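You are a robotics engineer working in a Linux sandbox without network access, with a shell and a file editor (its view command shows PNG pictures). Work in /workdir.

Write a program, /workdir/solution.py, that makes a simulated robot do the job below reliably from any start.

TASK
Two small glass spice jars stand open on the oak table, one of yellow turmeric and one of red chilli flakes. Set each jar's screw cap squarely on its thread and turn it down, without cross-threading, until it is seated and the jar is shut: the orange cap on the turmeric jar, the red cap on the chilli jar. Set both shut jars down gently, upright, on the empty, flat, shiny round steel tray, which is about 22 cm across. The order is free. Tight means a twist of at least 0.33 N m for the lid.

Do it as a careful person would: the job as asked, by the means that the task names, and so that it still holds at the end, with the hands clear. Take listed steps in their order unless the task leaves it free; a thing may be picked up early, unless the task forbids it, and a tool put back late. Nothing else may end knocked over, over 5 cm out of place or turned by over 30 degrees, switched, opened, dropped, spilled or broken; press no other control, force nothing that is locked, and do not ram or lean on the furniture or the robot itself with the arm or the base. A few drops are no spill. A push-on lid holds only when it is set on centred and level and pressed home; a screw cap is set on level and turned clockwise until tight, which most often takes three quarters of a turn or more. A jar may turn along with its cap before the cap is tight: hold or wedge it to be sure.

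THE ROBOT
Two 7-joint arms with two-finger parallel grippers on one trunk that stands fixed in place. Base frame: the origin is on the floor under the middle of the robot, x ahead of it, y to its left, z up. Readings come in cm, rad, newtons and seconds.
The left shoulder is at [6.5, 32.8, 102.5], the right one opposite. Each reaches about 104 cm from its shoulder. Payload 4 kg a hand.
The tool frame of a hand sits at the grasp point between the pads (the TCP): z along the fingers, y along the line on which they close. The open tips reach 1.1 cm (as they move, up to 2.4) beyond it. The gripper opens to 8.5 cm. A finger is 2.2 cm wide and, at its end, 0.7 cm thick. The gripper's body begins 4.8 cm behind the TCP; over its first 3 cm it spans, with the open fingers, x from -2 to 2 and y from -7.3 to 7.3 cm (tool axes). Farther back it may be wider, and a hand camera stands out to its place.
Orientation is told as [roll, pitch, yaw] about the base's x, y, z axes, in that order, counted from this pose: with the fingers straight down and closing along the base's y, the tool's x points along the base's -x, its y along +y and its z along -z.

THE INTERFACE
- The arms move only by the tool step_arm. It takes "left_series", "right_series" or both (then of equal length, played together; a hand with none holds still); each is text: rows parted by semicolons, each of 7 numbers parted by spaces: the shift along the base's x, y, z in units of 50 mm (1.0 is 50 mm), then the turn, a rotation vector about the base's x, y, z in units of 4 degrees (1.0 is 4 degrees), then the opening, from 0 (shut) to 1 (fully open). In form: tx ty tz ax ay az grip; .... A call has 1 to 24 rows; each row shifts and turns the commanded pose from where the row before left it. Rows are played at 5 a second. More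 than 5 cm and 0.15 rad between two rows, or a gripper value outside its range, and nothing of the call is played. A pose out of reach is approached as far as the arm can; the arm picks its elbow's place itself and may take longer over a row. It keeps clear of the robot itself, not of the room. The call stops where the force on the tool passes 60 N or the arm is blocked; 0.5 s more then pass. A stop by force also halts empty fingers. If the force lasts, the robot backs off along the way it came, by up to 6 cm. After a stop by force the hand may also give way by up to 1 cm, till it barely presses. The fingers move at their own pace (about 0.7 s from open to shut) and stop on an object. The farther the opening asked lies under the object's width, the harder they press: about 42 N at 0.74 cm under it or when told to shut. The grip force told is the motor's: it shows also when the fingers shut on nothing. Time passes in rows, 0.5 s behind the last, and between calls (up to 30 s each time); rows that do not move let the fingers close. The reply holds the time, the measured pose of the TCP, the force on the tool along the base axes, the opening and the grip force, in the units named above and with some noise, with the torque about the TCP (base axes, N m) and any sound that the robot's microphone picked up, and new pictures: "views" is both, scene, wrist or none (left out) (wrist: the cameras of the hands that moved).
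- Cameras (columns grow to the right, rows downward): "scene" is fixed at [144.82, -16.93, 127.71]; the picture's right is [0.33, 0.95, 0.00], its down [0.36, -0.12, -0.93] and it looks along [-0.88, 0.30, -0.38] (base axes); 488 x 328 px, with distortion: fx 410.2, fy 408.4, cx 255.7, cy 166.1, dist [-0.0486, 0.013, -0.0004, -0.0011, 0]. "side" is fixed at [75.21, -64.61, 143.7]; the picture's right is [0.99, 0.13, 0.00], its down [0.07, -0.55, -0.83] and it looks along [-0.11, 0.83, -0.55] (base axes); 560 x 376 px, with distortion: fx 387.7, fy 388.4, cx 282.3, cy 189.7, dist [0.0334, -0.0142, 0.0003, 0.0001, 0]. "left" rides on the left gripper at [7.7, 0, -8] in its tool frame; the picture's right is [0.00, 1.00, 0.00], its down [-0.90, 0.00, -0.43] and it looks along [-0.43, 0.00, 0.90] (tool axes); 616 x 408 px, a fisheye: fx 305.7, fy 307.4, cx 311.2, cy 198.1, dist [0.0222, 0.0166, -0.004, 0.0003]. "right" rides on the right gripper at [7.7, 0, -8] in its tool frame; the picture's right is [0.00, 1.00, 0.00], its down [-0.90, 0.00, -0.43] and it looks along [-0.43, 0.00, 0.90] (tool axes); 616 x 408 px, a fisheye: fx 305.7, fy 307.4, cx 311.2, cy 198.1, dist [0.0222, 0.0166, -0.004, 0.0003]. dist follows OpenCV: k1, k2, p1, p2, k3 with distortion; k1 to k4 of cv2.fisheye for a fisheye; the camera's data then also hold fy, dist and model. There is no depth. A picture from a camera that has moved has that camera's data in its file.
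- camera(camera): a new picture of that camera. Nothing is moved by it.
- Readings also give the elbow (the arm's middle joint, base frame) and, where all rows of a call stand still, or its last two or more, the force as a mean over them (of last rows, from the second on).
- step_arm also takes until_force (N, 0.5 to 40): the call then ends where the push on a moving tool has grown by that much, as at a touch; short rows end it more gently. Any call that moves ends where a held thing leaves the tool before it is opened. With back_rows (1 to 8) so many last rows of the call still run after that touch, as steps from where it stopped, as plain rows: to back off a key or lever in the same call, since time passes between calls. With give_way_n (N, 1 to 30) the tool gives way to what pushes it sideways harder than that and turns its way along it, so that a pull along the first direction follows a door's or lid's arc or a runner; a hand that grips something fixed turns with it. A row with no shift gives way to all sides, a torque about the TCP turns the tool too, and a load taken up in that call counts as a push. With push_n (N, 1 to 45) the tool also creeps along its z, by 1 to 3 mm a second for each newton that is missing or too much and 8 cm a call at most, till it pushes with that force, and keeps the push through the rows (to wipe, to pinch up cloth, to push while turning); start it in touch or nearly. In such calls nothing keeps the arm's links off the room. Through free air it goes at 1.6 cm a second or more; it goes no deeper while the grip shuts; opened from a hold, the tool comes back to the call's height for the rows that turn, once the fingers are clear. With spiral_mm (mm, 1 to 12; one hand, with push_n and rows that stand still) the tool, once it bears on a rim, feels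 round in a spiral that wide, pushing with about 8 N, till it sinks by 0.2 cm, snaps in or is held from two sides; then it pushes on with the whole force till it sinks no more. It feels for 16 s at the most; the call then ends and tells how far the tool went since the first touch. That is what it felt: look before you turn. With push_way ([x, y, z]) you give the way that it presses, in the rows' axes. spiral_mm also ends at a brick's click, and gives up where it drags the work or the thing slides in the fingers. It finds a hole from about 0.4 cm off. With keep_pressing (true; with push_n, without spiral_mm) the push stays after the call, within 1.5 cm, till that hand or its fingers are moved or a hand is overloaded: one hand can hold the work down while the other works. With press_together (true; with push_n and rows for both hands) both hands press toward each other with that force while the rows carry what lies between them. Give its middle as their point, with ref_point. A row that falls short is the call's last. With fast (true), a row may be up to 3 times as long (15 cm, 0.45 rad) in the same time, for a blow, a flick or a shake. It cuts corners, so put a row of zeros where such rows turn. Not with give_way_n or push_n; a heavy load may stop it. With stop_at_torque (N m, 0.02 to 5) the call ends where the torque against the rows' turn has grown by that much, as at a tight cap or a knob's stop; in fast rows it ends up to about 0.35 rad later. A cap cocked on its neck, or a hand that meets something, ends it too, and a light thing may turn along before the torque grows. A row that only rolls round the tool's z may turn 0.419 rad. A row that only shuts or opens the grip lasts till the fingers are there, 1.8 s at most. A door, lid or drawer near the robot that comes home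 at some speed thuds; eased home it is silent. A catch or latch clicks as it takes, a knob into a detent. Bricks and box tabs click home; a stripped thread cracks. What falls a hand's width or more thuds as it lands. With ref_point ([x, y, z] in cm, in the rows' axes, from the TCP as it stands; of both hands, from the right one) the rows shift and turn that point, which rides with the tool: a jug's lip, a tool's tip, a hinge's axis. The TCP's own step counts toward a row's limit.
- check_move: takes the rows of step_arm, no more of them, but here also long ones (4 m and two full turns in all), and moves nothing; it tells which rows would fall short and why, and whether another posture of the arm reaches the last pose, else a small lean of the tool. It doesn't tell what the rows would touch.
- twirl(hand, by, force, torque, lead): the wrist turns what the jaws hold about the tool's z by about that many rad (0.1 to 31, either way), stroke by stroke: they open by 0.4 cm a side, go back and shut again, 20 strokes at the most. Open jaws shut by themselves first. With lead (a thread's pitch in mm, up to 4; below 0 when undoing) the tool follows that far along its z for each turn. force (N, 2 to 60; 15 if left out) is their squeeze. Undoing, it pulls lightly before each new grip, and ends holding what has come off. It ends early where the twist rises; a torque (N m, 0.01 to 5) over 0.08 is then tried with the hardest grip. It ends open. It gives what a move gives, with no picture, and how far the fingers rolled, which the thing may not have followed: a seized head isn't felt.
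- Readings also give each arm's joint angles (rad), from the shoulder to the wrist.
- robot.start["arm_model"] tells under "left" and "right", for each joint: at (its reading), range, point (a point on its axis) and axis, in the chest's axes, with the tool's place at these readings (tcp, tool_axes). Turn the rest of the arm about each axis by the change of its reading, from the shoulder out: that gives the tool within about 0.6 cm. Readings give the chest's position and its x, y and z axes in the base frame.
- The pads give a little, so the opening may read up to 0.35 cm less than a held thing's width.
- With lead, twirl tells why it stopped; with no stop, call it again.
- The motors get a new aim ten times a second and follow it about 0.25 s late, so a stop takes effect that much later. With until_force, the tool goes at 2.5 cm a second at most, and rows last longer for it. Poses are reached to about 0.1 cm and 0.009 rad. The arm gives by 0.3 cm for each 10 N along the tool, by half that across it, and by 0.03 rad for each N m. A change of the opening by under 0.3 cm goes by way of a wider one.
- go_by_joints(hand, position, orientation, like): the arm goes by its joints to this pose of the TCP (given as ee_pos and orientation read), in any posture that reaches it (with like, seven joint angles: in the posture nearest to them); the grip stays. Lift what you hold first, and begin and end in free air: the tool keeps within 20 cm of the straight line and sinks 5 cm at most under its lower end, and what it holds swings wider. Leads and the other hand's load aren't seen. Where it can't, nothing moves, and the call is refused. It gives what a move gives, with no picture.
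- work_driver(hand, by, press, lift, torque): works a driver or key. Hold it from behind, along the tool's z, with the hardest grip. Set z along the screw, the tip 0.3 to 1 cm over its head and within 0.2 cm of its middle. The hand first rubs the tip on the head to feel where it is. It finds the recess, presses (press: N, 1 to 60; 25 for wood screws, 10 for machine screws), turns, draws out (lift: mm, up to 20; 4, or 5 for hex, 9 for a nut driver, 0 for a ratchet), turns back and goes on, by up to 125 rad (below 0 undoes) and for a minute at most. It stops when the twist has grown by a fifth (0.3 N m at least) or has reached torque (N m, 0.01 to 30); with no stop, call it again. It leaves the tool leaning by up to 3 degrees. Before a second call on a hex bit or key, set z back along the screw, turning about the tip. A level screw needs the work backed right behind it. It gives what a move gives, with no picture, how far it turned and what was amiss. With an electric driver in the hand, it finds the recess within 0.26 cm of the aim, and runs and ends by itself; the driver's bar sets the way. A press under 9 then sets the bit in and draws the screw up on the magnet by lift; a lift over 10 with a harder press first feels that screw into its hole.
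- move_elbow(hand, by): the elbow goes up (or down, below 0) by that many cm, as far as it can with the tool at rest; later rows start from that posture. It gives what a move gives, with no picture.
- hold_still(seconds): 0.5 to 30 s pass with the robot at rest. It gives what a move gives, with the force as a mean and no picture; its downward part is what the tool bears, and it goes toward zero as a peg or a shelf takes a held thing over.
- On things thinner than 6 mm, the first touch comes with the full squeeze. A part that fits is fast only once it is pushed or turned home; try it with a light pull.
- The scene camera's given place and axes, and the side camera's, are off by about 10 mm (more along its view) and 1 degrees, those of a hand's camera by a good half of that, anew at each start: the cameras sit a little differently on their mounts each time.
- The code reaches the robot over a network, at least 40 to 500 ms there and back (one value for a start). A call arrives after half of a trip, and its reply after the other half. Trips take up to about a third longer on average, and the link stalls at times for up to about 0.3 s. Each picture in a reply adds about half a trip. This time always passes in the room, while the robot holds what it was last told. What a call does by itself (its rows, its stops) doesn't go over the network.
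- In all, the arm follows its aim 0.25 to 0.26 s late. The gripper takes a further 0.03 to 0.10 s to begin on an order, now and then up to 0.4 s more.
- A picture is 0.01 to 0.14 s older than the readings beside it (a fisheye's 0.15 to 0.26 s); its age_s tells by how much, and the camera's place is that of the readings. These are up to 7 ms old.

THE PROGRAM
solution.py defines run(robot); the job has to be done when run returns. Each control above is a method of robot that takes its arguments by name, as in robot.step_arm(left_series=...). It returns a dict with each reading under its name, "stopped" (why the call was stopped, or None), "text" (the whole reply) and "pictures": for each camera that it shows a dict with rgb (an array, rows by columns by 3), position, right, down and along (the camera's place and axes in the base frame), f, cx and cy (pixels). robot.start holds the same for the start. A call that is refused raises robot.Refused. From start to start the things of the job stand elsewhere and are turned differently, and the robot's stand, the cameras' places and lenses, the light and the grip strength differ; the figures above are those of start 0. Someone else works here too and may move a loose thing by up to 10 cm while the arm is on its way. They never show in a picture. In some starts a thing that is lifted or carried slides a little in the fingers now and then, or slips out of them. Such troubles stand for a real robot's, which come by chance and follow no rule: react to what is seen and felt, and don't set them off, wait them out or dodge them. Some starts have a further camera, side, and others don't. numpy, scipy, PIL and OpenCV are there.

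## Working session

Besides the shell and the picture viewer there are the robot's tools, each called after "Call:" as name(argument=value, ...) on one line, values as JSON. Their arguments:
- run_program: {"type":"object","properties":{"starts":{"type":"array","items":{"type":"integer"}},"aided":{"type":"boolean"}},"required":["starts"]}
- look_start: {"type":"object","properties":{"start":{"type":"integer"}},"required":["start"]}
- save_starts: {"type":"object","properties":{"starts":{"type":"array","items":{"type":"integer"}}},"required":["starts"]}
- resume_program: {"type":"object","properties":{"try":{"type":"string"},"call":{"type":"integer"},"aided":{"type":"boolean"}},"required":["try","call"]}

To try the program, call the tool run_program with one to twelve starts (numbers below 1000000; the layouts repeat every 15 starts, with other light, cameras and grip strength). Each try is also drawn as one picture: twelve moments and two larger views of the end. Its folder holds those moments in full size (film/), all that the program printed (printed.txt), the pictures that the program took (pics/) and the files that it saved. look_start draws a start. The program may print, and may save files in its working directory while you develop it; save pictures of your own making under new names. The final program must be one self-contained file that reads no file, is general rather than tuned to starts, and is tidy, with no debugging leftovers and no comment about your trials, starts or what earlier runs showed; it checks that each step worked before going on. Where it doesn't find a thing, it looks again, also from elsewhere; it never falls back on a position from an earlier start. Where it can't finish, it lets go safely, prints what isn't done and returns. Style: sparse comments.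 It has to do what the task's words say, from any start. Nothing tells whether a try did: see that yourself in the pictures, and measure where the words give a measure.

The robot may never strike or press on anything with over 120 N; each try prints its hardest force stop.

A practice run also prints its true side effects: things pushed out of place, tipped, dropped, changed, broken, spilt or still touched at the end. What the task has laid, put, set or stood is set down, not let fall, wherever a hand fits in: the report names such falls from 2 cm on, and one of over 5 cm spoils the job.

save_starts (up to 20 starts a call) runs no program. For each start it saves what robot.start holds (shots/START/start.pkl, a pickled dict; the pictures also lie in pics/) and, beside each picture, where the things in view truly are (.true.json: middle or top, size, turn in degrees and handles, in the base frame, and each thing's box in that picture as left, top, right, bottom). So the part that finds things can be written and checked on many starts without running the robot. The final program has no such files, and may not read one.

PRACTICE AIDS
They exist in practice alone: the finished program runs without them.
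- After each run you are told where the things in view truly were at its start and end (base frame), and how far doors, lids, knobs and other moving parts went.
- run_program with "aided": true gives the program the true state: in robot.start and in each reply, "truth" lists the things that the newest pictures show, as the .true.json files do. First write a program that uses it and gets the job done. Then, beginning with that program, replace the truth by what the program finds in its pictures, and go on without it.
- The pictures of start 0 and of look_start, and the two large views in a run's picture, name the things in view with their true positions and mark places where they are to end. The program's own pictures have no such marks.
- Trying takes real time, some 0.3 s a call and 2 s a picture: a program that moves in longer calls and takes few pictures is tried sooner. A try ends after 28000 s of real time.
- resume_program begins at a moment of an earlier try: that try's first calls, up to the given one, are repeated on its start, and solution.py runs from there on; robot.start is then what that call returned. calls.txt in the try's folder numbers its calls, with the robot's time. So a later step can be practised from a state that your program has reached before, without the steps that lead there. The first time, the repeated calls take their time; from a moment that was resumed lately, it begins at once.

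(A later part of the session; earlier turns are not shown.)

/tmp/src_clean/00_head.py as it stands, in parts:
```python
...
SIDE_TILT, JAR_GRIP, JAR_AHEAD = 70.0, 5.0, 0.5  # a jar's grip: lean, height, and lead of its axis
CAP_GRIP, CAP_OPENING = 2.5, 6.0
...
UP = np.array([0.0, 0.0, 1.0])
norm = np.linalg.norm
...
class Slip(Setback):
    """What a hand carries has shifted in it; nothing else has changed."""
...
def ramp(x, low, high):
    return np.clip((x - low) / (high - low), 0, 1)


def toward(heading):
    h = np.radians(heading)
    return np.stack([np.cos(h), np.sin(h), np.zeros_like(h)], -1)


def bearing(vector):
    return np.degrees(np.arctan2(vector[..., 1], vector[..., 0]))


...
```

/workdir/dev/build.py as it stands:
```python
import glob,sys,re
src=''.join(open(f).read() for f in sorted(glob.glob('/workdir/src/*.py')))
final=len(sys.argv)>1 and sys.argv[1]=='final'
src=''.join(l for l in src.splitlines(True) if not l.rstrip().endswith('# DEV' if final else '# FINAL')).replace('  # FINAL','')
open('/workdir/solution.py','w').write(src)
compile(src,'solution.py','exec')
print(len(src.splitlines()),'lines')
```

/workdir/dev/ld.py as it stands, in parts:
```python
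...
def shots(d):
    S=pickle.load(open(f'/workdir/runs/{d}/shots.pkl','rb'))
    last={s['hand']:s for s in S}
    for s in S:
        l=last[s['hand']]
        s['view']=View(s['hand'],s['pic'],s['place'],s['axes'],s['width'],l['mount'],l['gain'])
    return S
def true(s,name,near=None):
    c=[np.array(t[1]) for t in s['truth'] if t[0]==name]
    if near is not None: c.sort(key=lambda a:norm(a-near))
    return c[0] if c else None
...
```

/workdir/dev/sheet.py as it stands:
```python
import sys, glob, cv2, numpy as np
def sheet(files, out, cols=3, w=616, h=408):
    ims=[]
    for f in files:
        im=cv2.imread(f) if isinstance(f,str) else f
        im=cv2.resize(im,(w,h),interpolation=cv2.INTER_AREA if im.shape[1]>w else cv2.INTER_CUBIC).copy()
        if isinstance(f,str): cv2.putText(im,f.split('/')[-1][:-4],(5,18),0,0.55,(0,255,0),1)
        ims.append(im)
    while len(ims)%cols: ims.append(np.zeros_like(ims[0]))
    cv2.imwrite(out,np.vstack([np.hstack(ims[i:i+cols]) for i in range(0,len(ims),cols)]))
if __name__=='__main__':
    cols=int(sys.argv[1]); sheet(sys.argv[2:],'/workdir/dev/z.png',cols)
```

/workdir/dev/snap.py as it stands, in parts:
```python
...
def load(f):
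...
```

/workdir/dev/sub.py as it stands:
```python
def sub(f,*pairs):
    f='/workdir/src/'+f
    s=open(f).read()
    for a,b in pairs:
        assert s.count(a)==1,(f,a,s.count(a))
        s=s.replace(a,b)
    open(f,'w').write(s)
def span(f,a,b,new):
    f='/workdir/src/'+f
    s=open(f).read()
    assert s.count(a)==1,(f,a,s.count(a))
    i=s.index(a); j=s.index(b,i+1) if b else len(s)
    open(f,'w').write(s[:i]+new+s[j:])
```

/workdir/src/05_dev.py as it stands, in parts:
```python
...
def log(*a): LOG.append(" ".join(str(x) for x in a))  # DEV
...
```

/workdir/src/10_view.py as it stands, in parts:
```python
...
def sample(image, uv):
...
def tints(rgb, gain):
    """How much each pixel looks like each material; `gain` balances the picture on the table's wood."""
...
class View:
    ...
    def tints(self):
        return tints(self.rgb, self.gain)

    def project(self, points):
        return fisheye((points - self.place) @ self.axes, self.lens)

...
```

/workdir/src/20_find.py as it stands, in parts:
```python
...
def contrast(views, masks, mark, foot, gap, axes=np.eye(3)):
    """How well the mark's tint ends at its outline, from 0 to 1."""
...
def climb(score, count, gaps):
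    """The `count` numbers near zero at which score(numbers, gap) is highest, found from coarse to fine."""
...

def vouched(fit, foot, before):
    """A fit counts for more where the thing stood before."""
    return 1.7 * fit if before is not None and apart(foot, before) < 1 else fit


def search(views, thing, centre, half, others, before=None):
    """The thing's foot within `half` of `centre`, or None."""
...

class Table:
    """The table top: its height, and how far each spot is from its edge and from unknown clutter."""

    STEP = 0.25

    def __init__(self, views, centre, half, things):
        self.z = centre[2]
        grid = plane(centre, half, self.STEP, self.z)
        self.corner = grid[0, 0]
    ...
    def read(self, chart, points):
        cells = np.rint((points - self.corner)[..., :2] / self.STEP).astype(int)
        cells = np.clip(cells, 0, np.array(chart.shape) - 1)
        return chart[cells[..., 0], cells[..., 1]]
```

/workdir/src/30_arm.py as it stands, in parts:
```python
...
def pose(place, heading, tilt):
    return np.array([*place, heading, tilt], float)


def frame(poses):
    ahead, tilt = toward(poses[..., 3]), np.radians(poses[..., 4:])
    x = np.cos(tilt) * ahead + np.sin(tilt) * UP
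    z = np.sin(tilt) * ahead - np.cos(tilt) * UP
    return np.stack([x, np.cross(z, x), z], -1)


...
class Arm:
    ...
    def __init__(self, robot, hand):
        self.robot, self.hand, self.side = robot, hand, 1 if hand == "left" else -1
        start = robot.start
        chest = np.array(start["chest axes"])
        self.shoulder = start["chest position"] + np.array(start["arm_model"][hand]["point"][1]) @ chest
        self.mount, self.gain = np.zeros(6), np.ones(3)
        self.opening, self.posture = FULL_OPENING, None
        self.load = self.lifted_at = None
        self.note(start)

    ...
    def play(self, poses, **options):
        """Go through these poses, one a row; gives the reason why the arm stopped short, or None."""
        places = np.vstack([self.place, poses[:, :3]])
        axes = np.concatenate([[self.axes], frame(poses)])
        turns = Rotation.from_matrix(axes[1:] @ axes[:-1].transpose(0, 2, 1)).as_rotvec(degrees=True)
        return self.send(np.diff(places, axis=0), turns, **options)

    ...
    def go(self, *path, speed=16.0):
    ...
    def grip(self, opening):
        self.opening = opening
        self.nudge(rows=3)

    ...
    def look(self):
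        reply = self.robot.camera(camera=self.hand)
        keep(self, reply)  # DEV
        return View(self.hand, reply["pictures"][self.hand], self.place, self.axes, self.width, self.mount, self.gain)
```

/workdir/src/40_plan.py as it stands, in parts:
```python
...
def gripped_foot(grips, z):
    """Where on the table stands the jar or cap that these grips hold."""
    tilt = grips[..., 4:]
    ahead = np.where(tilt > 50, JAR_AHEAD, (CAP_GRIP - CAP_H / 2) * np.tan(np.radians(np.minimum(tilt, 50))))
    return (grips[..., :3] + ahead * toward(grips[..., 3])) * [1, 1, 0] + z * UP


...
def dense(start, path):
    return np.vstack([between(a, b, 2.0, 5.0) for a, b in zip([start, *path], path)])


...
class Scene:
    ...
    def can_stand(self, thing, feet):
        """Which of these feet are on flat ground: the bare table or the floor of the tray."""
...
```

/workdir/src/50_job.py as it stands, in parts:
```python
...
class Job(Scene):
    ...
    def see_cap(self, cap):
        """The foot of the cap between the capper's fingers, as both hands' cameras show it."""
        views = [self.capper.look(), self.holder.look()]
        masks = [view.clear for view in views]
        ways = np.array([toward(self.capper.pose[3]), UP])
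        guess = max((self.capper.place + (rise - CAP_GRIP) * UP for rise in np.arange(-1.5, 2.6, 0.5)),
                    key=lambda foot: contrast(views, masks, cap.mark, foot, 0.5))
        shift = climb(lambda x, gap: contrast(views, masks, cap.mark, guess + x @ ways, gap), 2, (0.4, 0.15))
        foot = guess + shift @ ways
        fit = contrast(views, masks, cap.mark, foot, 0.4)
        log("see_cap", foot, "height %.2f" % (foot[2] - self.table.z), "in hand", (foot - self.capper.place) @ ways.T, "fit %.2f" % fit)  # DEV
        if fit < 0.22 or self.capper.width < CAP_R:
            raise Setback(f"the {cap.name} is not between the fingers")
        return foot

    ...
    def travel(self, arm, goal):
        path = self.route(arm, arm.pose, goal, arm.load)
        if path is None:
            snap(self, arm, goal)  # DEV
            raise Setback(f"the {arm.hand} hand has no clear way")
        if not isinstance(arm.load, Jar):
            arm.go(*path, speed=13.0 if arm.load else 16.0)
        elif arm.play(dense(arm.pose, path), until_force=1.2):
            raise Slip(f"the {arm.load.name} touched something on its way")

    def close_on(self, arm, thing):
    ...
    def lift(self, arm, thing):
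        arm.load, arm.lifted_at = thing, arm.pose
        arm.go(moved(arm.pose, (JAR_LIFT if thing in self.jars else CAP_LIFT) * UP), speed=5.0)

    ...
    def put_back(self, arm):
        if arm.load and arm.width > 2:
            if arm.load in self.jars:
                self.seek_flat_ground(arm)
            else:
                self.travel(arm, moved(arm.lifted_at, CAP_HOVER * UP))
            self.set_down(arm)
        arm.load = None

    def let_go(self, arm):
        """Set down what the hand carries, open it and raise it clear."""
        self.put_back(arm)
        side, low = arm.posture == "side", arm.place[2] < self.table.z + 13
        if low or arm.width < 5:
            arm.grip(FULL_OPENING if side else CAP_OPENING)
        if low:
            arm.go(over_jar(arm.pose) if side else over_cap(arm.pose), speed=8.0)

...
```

View /tmp/a.png

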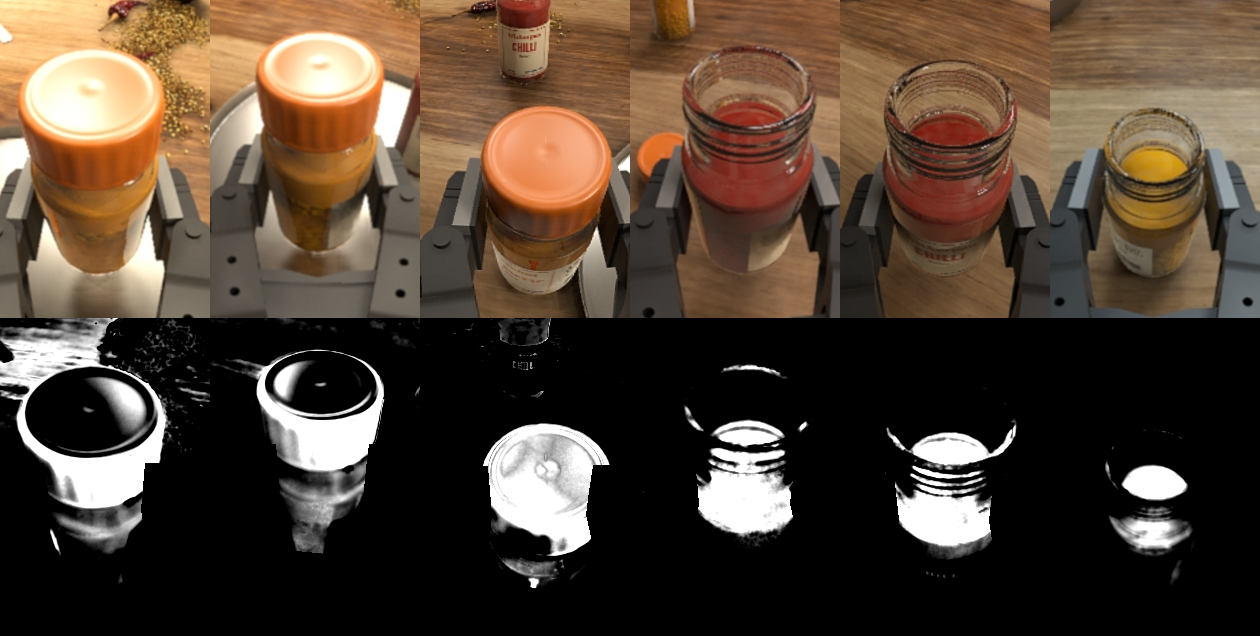

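```bash
cd /workdir && cat > /tmp/s3.py <<'EOF'
exec(open('dev/ld.py').read())
import os,re
def slide_seen(before, now):
    angles, heights = np.meshgrid(np.linspace(150, 210, 7), np.arange(6.0, 10.5, 0.05) - JAR_GRIP)
    side = 1.85 * toward(angles) + heights[..., None] * UP + [JAR_AHEAD, 0, 0]
    def bands(view, drop):
        points = view.tcp + (side - drop * UP) @ frame(pose(np.zeros(3), 0, SIDE_TILT)) @ view.tool.T
        colours = np.log(sample(view.rgb, view.project(points)).mean(1) + 8)
        steps = (colours[6:] - colours[:-6]).ravel()
        return steps / norm(steps)
    ss=np.arange(-0.5, 3.5, 0.1); sc=np.array([bands(before, 0) @ bands(now, d) for d in ss])
    return ss[sc.argmax()], sc.max(), sc[ss<0.85].max(), sc[ss>1.1].max()
rows=[]
for d in sorted(os.listdir('runs')):
    if not os.path.exists(f'runs/{d}/shots.pkl') or d[:3]<'015' or d[:3]=='016': continue
    S=shots(d)
    L=open(f'runs/{d}/log.txt').read()
    z=float(re.search(r'calibrated ([\d.]+)',L)[1])
    held=lambda s: 3.9<s['width']<4.5 and s['axes'][2,2]>-0.5
    for i,s in enumerate(S):
        if not s['tag'].startswith(('carry','serve')) or not held(s): continue
        name=s['tag'][6:]; t=true(s,name)
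        if t is None: continue
        if s['tag'].startswith('serve'): ref=[r for r in S[:i] if r['tag']=='tighten '+name and held(r) and r['hand']==s['hand']][-1:]
        else: ref=[r for r in S[i:] if r['tag'].startswith(('put_cap_on '+('orange' if 'tur' in name else 'red'),'find_mouth '+name)) and held(r) and r['hand']==s['hand']][:1]
        if not ref: continue
        tr=s['place'][2]-t[2]-(z-85)
        out=slide_seen(ref[0]['view'],s['view'])
        rows.append([s['tag'].startswith('serve'),'tur' in name,tr,out[0]-tr,*out[1:],out[2]-out[3]])
        if abs(out[0]-tr)>0.5 or tr>1 or rows[-1][-1]<0.15: print(d,i,s['tag'],np.array(rows[-1]))
R=np.array(rows,float)
for c in (0,1):
    for t in (0,1):
        r=R[(R[:,0]==c)&(R[:,1]==t)&(R[:,2]<1)][:,2:]; print(c,t,len(r),'mean',r.mean(0),'sd',r.std(0),'min',r.min(0),'max',r.max(0))
EOF
python3 /tmp/s3.py | tail -30
```

```text
015_start29 43 serve chilli jar [ 1.    0.    0.73  0.67  0.66  0.25  0.66 -0.41]
017_start25 23 serve turmeric jar [1.   1.   0.01 0.09 0.79 0.79 0.71 0.08]
017_start33 30 carry turmeric jar [ 0.    1.    0.67  0.73  0.79  0.4   0.79 -0.4 ]
020_start51 41 serve chilli jar [ 1.    0.    0.31 -0.31  0.66  0.66  0.54  0.13]
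021_start55 26 serve turmeric jar [ 1.    1.    2.55 -1.45  0.23  0.1   0.2  -0.1 ]
021_start55 39 serve turmeric jar [ 1.    1.    0.38  0.82  0.69  0.13  0.69 -0.57]
021_start57 24 serve turmeric jar [1.   1.   0.2  0.6  0.75 0.75 0.56 0.19]
021_start57 48 serve chilli jar [ 1.    0.    0.49  1.01  0.79  0.06  0.79 -0.73]
0 0 55 mean [ 0.04 -0.03  0.88  0.88  0.3   0.57] sd [0.12 0.15 0.08 0.08 0.11 0.14] min [-0.15 -0.49  0.53  0.53 -0.06  0.23] max [0.63 0.45 0.98 0.98 0.52 0.98]
0 1 31 mean [0.01 0.04 0.89 0.88 0.19 0.7 ] sd [0.15 0.19 0.05 0.1  0.16 0.24] min [-0.22 -0.21  0.79  0.4  -0.   -0.4 ] max [0.67 0.73 0.97 0.97 0.79 0.97]
1 0 49 mean [0.09 0.04 0.89 0.87 0.47 0.39] sd [0.15 0.23 0.07 0.16 0.13 0.25] min [-0.08 -0.35  0.66  0.06  0.2  -0.73] max [0.73 1.01 0.98 0.98 0.79 0.71]
1 1 45 mean [0.06 0.05 0.86 0.84 0.43 0.42] sd [0.11 0.24 0.07 0.13 0.16 0.23] min [-0.21 -0.32  0.69  0.13 -0.05 -0.57] max [0.38 0.82 0.96 0.96 0.72 0.97]
```

```bash
cd /workdir && cat > /tmp/e10.py <<'EOF'
exec(open('dev/sub.py').read())
sub('50_job.py', ("""        if not isinstance(arm.load, Jar):
            arm.go(*path, speed=13.0 if arm.load else 16.0)
        elif arm.play(dense(arm.pose, path), until_force=1.2):
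            raise Slip(f"the {arm.load.name} touched something on its way")
""","""        if arm.load in self.jars:
            self.carry(arm, arm.load, dense(arm.pose, path))
        else:
            arm.go(*path, speed=13.0 if arm.load else 16.0)

    def carry(self, arm, jar, poses):
        \"\"\"Go by feel; a jar that slid down would shove the tray unfelt, so pass over things in short, watched legs.\"\"\"
        starts = np.flatnonzero(~self.can_stand(jar, gripped_foot(poses, self.table.z)))[::2]
        stops = np.union1d(starts, starts + 2)
        for leg in np.split(poses, stops[stops < len(poses)]):
            if len(leg) and arm.play(leg, until_force=1.2):
                raise Slip(f"the {jar.name} touched something on its way")
            if has_slid(arm.grip_view, arm.look()):
                raise Slip(f"the {jar.name} has slid in the fingers")
"""),
("""        arm.load, arm.lifted_at = thing, arm.pose
""","""        if thing in self.jars:
            arm.grip_view = arm.look()
        arm.load, arm.lifted_at = thing, arm.pose
"""))
sub('30_arm.py', ("self.load = self.lifted_at = None","self.load = self.lifted_at = self.grip_view = None"))
sub('20_find.py', ("""class Table:""", '''def has_slid(before, now):
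    """Whether the bands on a held jar's near side have shifted between two views of that hand's camera."""
    angles, heights = np.meshgrid(np.linspace(150, 210, 7), np.arange(6.0, 10.5, 0.05))
    side = 1.85 * toward(angles) + (heights[..., None] - JAR_GRIP) * UP + [JAR_AHEAD, 0, 0]

    def bands(view, drop):
        points = view.tcp + (side - drop * UP) @ frame(pose(np.zeros(3), 0, SIDE_TILT)) @ view.tool.T
        colours = np.log(sample(view.rgb, view.project(points)).mean(1) + 8)
        steps = (colours[6:] - colours[:-6]).ravel()
        return steps / norm(steps)

    fit, drop = max((bands(before, 0) @ bands(now, drop), drop) for drop in np.arange(-0.5, 3.5, 0.1))
    log("has_slid %.1f fit %.2f" % (drop, fit))  # DEV
    return drop > 1.05 or fit < 0.5


class Table:'''))
EOF
python3 /tmp/e10.py && python3 dev/build.py; grep turned runs/021_start48/log.txt | tail -42 | awk '{printf "%s:%s ",$2,$4}'; python3 dev/lv.py 021_start48 | awk '/== put_cap_on orange/{f=1} f' | head -16 | cut -c1-150
```

```text
1430 lines
129:0.06 141:0.06 152:0.06 164:0.06 175:0.06 187:0.06 199:0.06 210:0.06 222:0.06 234:0.06 245:0.12 257:0.36 261:0.43 264:0.51 12:0.04 24:0.07 35:0.07 47:0.07 59:0.08 70:0.08 82:0.10 94:0.10 105:0.10 116:0.10 128:0.10 140:0.10 152:0.10 164:0.10 175:0.10 186:0.10 198:0.10 210:0.10 222:0.10 234:0.10 244:0.10 256:0.10 268:0.10 279:0.10 291:0.10 303:0.24 312:0.41 314:0.46 229 == put_cap_on orange cap cpu 16
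233  shot 33 l (lid, [64.3, 6.3, 97.5], -102.0, 0)
235 see_cap [64.09 6.17 96.62] height 11.56 in hand [-0.23 -2.42] fit 0.63
238 cap height 1.05
240 cap height after spiral -0.11
241  shot 35 l (lid, [64.5, 5.7, 94.8], -100.0, 1) (turmeric, [64.5, 5.8, 90.0], 110.0, 1)
243 see_cap [64.44 5.66 93.9 ] height 8.83 in hand [-0.13 -2.37] fit 0.66
244 == tighten turmeric jar cpu 17
343  shot 37 l (lid, [64.3, 6.2, 94.5], 7.0, 0) (turmeric, [64.3, 6.2, 90.0], 110.0, 0)
345 see_cap [63.56 5.83 92.81] height 7.75 in hand [-0.15 -2.84] fit 0.35
346 == serve turmeric jar cpu 17
351 relocate tray [ 62.3 -15.65 85.07] change [-0.04 0.03 0. ] fit 0.32
354  shot 40 l (lid, [60.4, -10.6, 97.3], -4.0, 0) (turmeric, [60.4, -10.6, 92.9], 98.0, 0)
355  shot 41 r (turmeric, [60.4, -10.7, 92.9], 98.0, 0)
356 relocate tray [ 62.27 -15.72 85.07] change [-0.03 -0.07 0. ] fit 0.53
358 touched at 0.19
```

```bash
cd /workdir && cat > /tmp/c0.py <<'EOF'
exec(open('dev/ld.py').read())
import os,re
def cases():
    out=[]
    for d in sorted(os.listdir('runs')):
        if not os.path.exists(f'runs/{d}/shots.pkl') or d[:3]<'017': continue
        S=shots(d); L=open(f'runs/{d}/log.txt').read(); z=float(re.search(r'calibrated ([\d.]+)',L)[1])
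        for i,s in enumerate(S[:-1]):
            if s['tag'].startswith(('put_cap_on','tighten')) and s['hand']=='left' and S[i+1]['hand']=='right' and S[i+1]['tag']==s['tag']:
                t=true(s,'lid',s['place']); 
                if t is None or norm(t-s['place'])>4: t=true(S[i+1],'lid',s['place'])
                if t is None or norm(t-s['place'])>4: continue
                out.append(dict(d=d,i=i,views=[s['view'],S[i+1]['view']],place=s['place'],h=bearing(np.cross(UP,s['axes'][:,1])),t=t-0.9*UP+(z-85)*UP,z=z,tint='orange' if ('orange' in s['tag'] or 'turm' in s['tag']) else 'red',tag=s['tag']))
    return out
EOF
cat > /tmp/c1.py <<'EOF'
exec(open('/tmp/c0.py').read())
C=cases(); print(len(C))
def see(c,marks,masks):
    views=c['views']; ways=np.array([toward(c['h']),UP])
    f=lambda foot,gap: np.mean([contrast(views,masks,m,foot,gap) for m in marks])
    guess=max((c['place']+(rise-CAP_GRIP)*UP for rise in np.arange(-1.5,2.6,0.5)),key=lambda foot:f(foot,0.5))
    foot=guess+climb(lambda x,gap:f(guess+x@ways,gap),2,(0.4,0.15))@ways
    return [*(ways@(foot-c['t'])),f(foot,0.4)]
R=[];bad=[]
for c in C:
    V=c['views']; m=(c['tint'],1.9,0.1,1.7)
    def unglared(v):
        g=cv2.GaussianBlur(v.rgb.astype(np.float32),(0,0),1.0)
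        return v.clear*np.maximum(1-ramp(g[...,0],215,235),v.tints[c['tint']]).astype(np.float32)
    r=[see(c,[m],[v.clear for v in V]),see(c,[m],[unglared(v) for v in V])]
    R.append(r)
    if np.abs(np.array(r)[:,1]).max()>0.22 or np.array(r)[:,2].min()<0.45: print(c['d'],c['i'],c['tag'],np.round(r,2).tolist()); bad.append(c)
R=np.array(R); print(np.hstack([R.mean(0),R.std(0),R.min(0),R.max(0)]))
bad.sort(key=lambda c:'48' not in c['d'])
ims=[np.vstack([np.vstack([v.rgb[110:330,205:415,::-1],cv2.cvtColor((v.tints[c['tint']]*v.clear*255).astype(np.uint8),cv2.COLOR_GRAY2BGR)[110:330,205:415]]) for v in c['views']]) for c in bad[:6]]
cv2.imwrite('/tmp/a.png',np.hstack(ims))
EOF
python3 /tmp/c1.py
```

```text
bash:  5833 Killed                     python3 /tmp/c1.py
```

View /tmp/a.png

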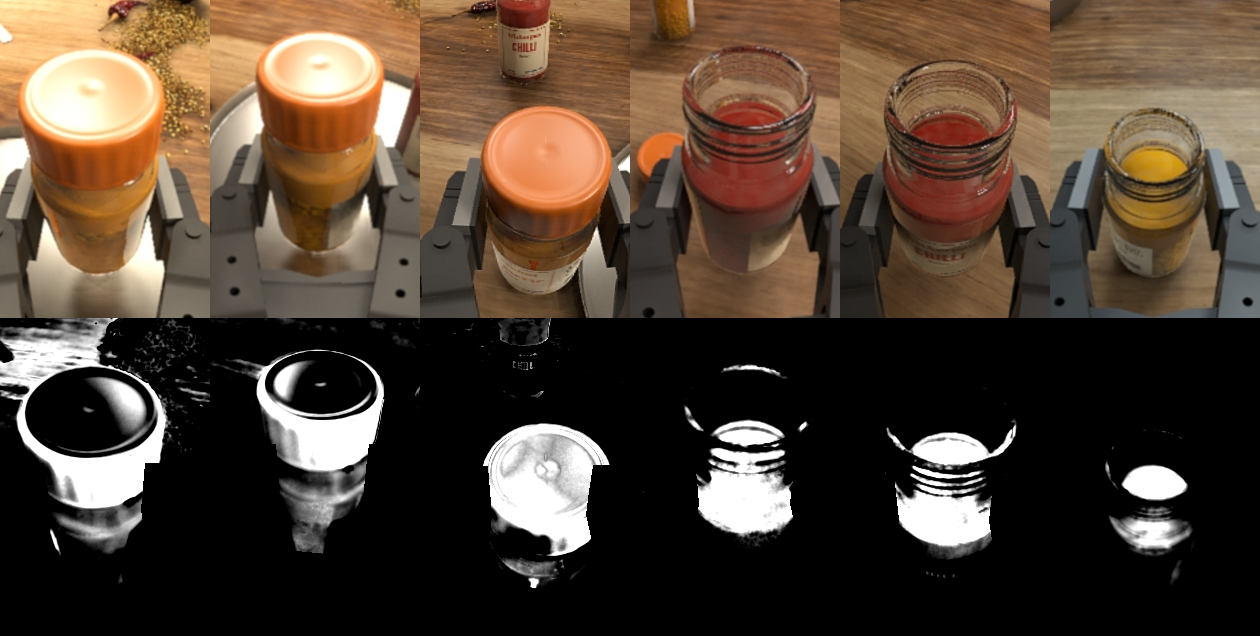

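```bash
cd /workdir && free -m | head -2; cat /sys/fs/cgroup/memory.max 2>/dev/null; df -h /workdir | tail -1; sed -i 's/^    out=\[\]$//; s/out.append(dict(\(.*\)))$/yield dict(\1)/; s/^    return out$//' /tmp/c0.py && sed -i 's/^C=cases(); print(len(C))/C=cases()/' /tmp/c1.py && python3 /tmp/c1.py
```

```text
               total        used        free      shared  buff/cache   available
Mem:            3984         269        3800          13          79        3715
/dev/vda        252G  6.0G   76G   8% /
017_start25 17 put_cap_on orange cap [[-0.01, -0.25, 0.65], [-0.01, -0.25, 0.65]]
017_start25 19 tighten turmeric jar [[-0.1, -0.23, 0.7], [-0.1, -0.23, 0.7]]
019_start43 96 put_cap_on red cap [[-0.28, -0.31, 0.44], [-0.24, -0.26, 0.42]]
019_start43 98 tighten chilli jar [[-0.32, -0.29, 0.47], [-0.1, -0.1, 0.49]]
020_start38 44 put_cap_on red cap [[-0.26, -0.29, 0.37], [-0.03, -0.1, 0.37]]
020_start38 46 tighten chilli jar [[-0.23, -0.25, 0.46], [-0.21, -0.22, 0.46]]
020_start46 34 put_cap_on red cap [[0.27, 0.22, 0.64], [0.27, 0.22, 0.64]]
020_start48 15 put_cap_on red cap [[-0.15, -0.22, 0.64], [-0.15, -0.22, 0.63]]
020_start48 17 put_cap_on red cap [[-0.21, -0.28, 0.55], [-0.21, -0.28, 0.55]]
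020_start48 19 tighten chilli jar [[-0.16, -0.25, 0.51], [-0.17, -0.25, 0.52]]
020_start48 33 put_cap_on orange cap [[-0.23, -0.29, 0.6], [-0.23, -0.29, 0.61]]
020_start48 35 put_cap_on orange cap [[-0.25, -0.28, 0.58], [-0.25, -0.28, 0.58]]
020_start48 37 tighten turmeric jar [[-0.2, -0.28, 0.68], [-0.19, -0.28, 0.69]]
021_start38 44 put_cap_on red cap [[0.18, -0.04, 0.35], [-0.29, -0.47, 0.34]]
021_start38 46 tighten chilli jar [[-0.1, -0.28, 0.47], [0.1, -0.09, 0.51]]
021_start48 37 tighten turmeric jar [[-0.82, -0.85, 0.35], [-0.83, -0.86, 0.35]]
021_start57 18 put_cap_on orange cap [[-0.2, -0.24, 0.62], [-0.2, -0.24, 0.62]]
021_start57 20 tighten turmeric jar [[-0.21, -0.23, 0.73], [-0.21, -0.23, 0.73]]
[[-0.02 -0.06  0.65  0.16  0.1   0.07 -0.82 -0.85  0.35  0.41  0.22  0.79]
 [-0.02 -0.06  0.65  0.16  0.1   0.07 -0.83 -0.86  0.34  0.41  0.22  0.79]]
```

View /tmp/a.png

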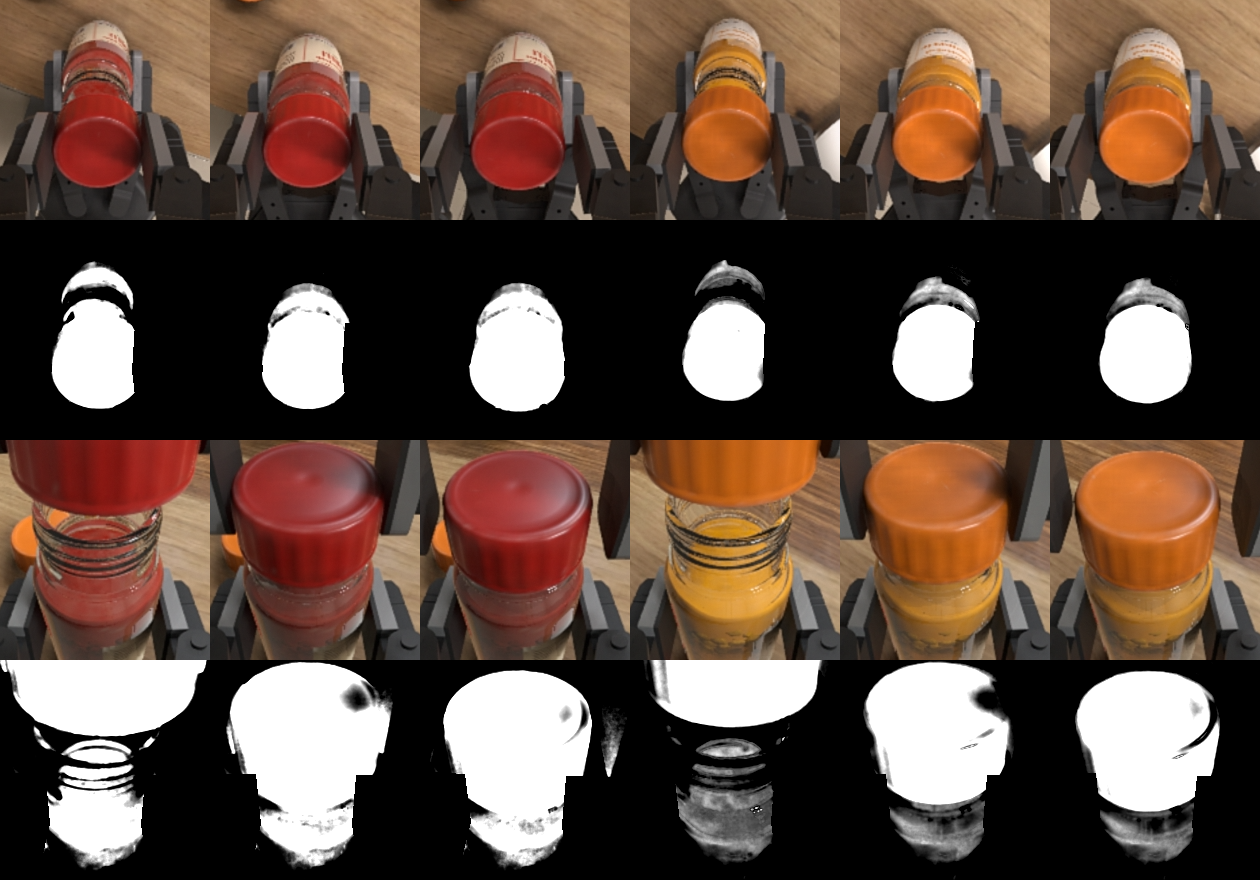

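```bash
cd /workdir && cat > /tmp/c1.py <<'EOF'
exec(open('/tmp/c0.py').read())
def see(c,marks,masks,xs,step,g0,gaps):
    views=c['views']; ways=np.array([toward(c['h']),UP])
    f=lambda foot,gap: np.mean([contrast(views,masks,m,foot,gap) for m in marks])
    guess=max((c['place']+np.array([x,rise-CAP_GRIP])@ways for x in xs for rise in np.arange(-1.5,2.6,step)),key=lambda foot:f(foot,g0))
    foot=guess+climb(lambda x,gap:f(guess+x@ways,gap),2,gaps)@ways
    return [*(ways@(foot-c['t'])),f(foot,0.4)]
R=[];bad=[]
for c in cases():
    V=c['views']; m=(c['tint'],1.9,0.1,1.7); M=[v.clear for v in V]
    r=[see(c,[m],M,[0],0.5,0.5,(0.4,0.15)),see(c,[m],M,np.arange(-.75,.8,.25),0.25,0.3,(0.2,0.15))]
    R.append(r)
    if np.abs(np.array(r)[:,1]).max()>0.3 or np.array(r)[:,2].min()<0.45: print(c['d'],c['i'],c['tag'],np.round(r,2).tolist()); bad.append(c)
R=np.array(R); print(np.hstack([R.mean(0),R.std(0),R.min(0),R.max(0)]))
ims=[np.vstack([np.vstack([v.rgb[110:330,205:415,::-1],cv2.cvtColor((v.tints[c['tint']]*v.clear*255).astype(np.uint8),cv2.COLOR_GRAY2BGR)[110:330,205:415]]) for v in c['views']]) for c in bad[-5:]]
cv2.imwrite('/tmp/a.png',np.hstack(ims))
EOF
python3 /tmp/c1.py
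```

```text
019_start43 96 put_cap_on red cap [[-0.28, -0.31, 0.44], [0.86, -0.86, 0.42]]
020_start38 44 put_cap_on red cap [[-0.26, -0.29, 0.37], [-0.78, -0.78, 0.41]]
021_start38 44 put_cap_on red cap [[0.18, -0.04, 0.35], [-0.67, -0.83, 0.41]]
021_start38 46 tighten chilli jar [[-0.1, -0.28, 0.47], [-0.58, -0.67, 0.45]]
021_start48 37 tighten turmeric jar [[-0.82, -0.85, 0.35], [-0.18, -0.04, 0.62]]
[[-0.02 -0.06  0.65  0.16  0.1   0.07 -0.82 -0.85  0.35  0.41  0.22  0.79]
 [-0.02 -0.07  0.65  0.17  0.13  0.07 -0.78 -0.86  0.41  0.86  0.23  0.79]]
```

View /tmp/a.png

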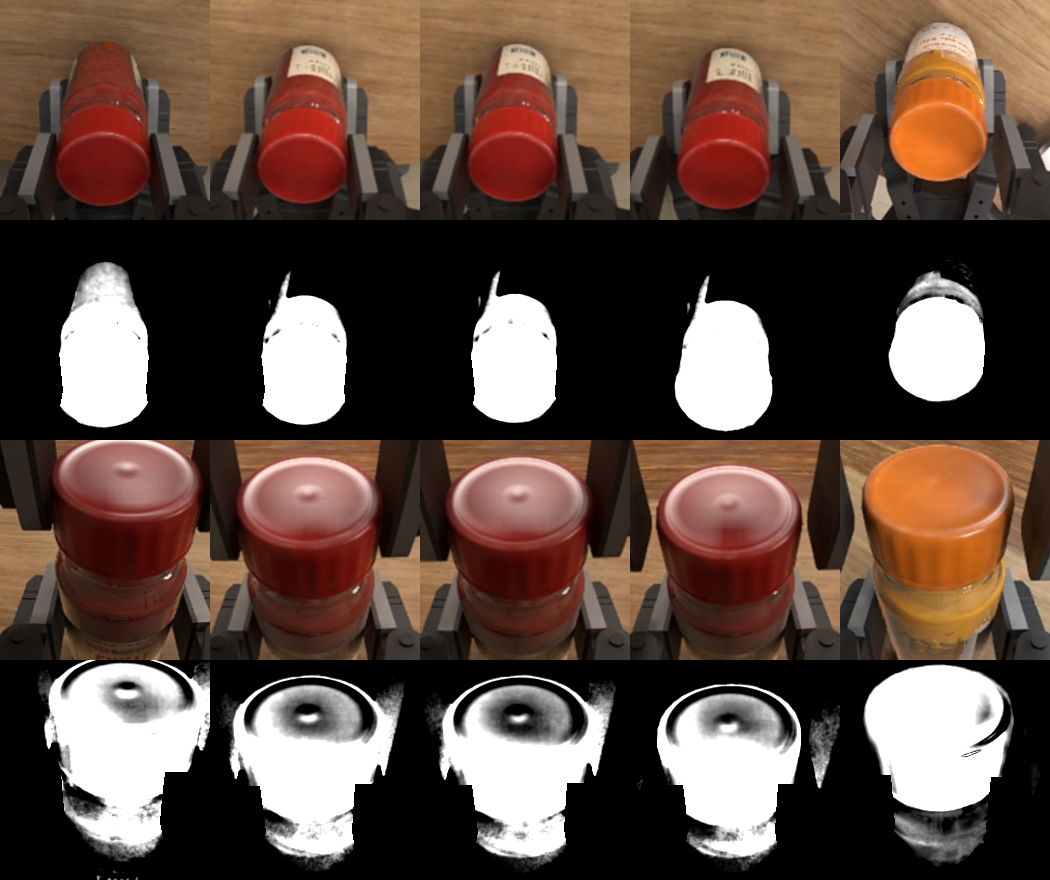

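```bash
cd /workdir && cat > /tmp/c1.py <<'EOF'
exec(open('/tmp/c0.py').read())
def see(c,tint,masks,k):
    views=c['views']; ways=np.array([toward(c['h']),UP]); m=(tint,1.9,0.1,1.7); base=c['place']-CAP_GRIP*UP
    f=lambda x,gap: contrast(views,masks,m,base+x@ways,gap)-k*x[0]**2
    guess=max(np.array(list(itertools.product(np.arange(-.6,.7,.3),np.arange(-1.5,2.6,.25)))),key=lambda x:f(x,0.4))
    x=guess+climb(lambda x,gap:f(guess+x,gap),2,(0.25,0.15))
    return [*(ways@(base+x@ways-c['t'])),f(x,0.4)]
R=[]
for c in cases():
    V=c['views']; M=[v.clear for v in V]
    for v in V:
        for n in (9,13): v.tints['c%d'%n]=cv2.morphologyEx(v.tints[c['tint']],cv2.MORPH_CLOSE,cv2.getStructuringElement(cv2.MORPH_ELLIPSE,(n,n)))
    r=[see(c,c['tint'],M,0.15),see(c,'c13',M,0.0),see(c,'c13',M,0.15),see(c,'c9',M,0.15)]
    R.append(r)
    if np.abs(np.array(r)[:,1]).max()>0.32 or np.array(r)[:,2].min()<0.42: print(c['d'],c['i'],c['tag'],np.round(r,2).tolist())
R=np.array(R); print(np.hstack([R.mean(0),R.std(0),R.min(0),R.max(0)]))
EOF
python3 /tmp/c1.py
```

```text
020_start38 44 put_cap_on red cap [[0.03, -0.02, 0.35], [0.02, -0.03, 0.45], [0.02, -0.03, 0.45], [0.02, -0.02, 0.38]]
020_start48 17 put_cap_on red cap [[-0.17, -0.3, 0.52], [-0.21, -0.28, 0.52], [-0.12, -0.33, 0.49], [-0.14, -0.32, 0.5]]
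021_start38 44 put_cap_on red cap [[-0.11, -0.31, 0.35], [0.15, -0.07, 0.43], [0.14, -0.06, 0.43], [-0.63, -0.8, 0.36]]
[[-0.02 -0.06  0.65  0.15  0.09  0.07 -0.32 -0.31  0.35  0.5   0.23  0.79]
 [-0.02 -0.05  0.64  0.15  0.09  0.06 -0.33 -0.29  0.43  0.56  0.22  0.79]
 [-0.02 -0.05  0.63  0.15  0.09  0.06 -0.33 -0.33  0.43  0.52  0.22  0.78]
 [-0.02 -0.06  0.64  0.15  0.1   0.07 -0.63 -0.8   0.36  0.5   0.23  0.78]]
```

```bash
cd /workdir && cat > /tmp/e11.py <<'EOF'
exec(open('dev/sub.py').read())
span('50_job.py', "        views = [self.capper.look(), self.holder.look()]\n", "        log(\"see_cap\"", '''        foot, fit = trace_cap([self.capper.look(), self.holder.look()], cap, self.capper.pose)
''')
sub('50_job.py', ("(foot - self.capper.place) @ ways.T","(foot - self.capper.place) @ np.array([toward(self.capper.pose[3]), UP]).T"),
 ("if fit < 0.22 or","if fit < 0.25 or"))
sub('20_find.py', ("def vouched(", '''def trace_cap(views, cap, grip):
    """Like trace, for a cap between upright fingers: it may sit ahead of its usual place, or higher or lower."""
    tint, masks, ways = cap.mark[0], [view.clear for view in views], np.array([toward(grip[3]), UP])
    glint = cv2.getStructuringElement(cv2.MORPH_ELLIPSE, (13, 13))
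    for view in views:
        view.tints[tint] = cv2.morphologyEx(view.tints[tint], cv2.MORPH_CLOSE, glint)

    def fit(foot, gap):
        return contrast(views, masks, cap.mark, foot, gap)

    shifts = itertools.product(np.arange(-0.6, 0.7, 0.3), np.arange(-1.5, 2.6, 0.25) - CAP_GRIP)
    guess = max(grip[:3] + np.array(list(shifts)) @ ways, key=lambda foot: fit(foot, 0.4))
    foot = guess + climb(lambda shift, gap: fit(guess + shift @ ways, gap), 2, (0.25, 0.15)) @ ways
    return foot, fit(foot, 0.4)


def vouched('''))
EOF
python3 /tmp/e11.py && python3 dev/build.py; grep -n "def see_cap" -A9 src/50_job.py | cut -c1-140
```

```text
1439 lines
94:    def see_cap(self, cap):
95-        """The foot of the cap between the capper's fingers, as both hands' cameras show it."""
96-        foot, fit = trace_cap([self.capper.look(), self.holder.look()], cap, self.capper.pose)
97-        log("see_cap", foot, "height %.2f" % (foot[2] - self.table.z), "in hand", (foot - self.capper.place) @ np.array([toward(self.capp
98-        if fit < 0.25 or self.capper.width < CAP_R:
99-            raise Setback(f"the {cap.name} is not between the fingers")
100-        return foot
101-
102-    def watch_tray(self, arm):
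103-        """Bring a free hand to where its camera has the tray in view."""
```

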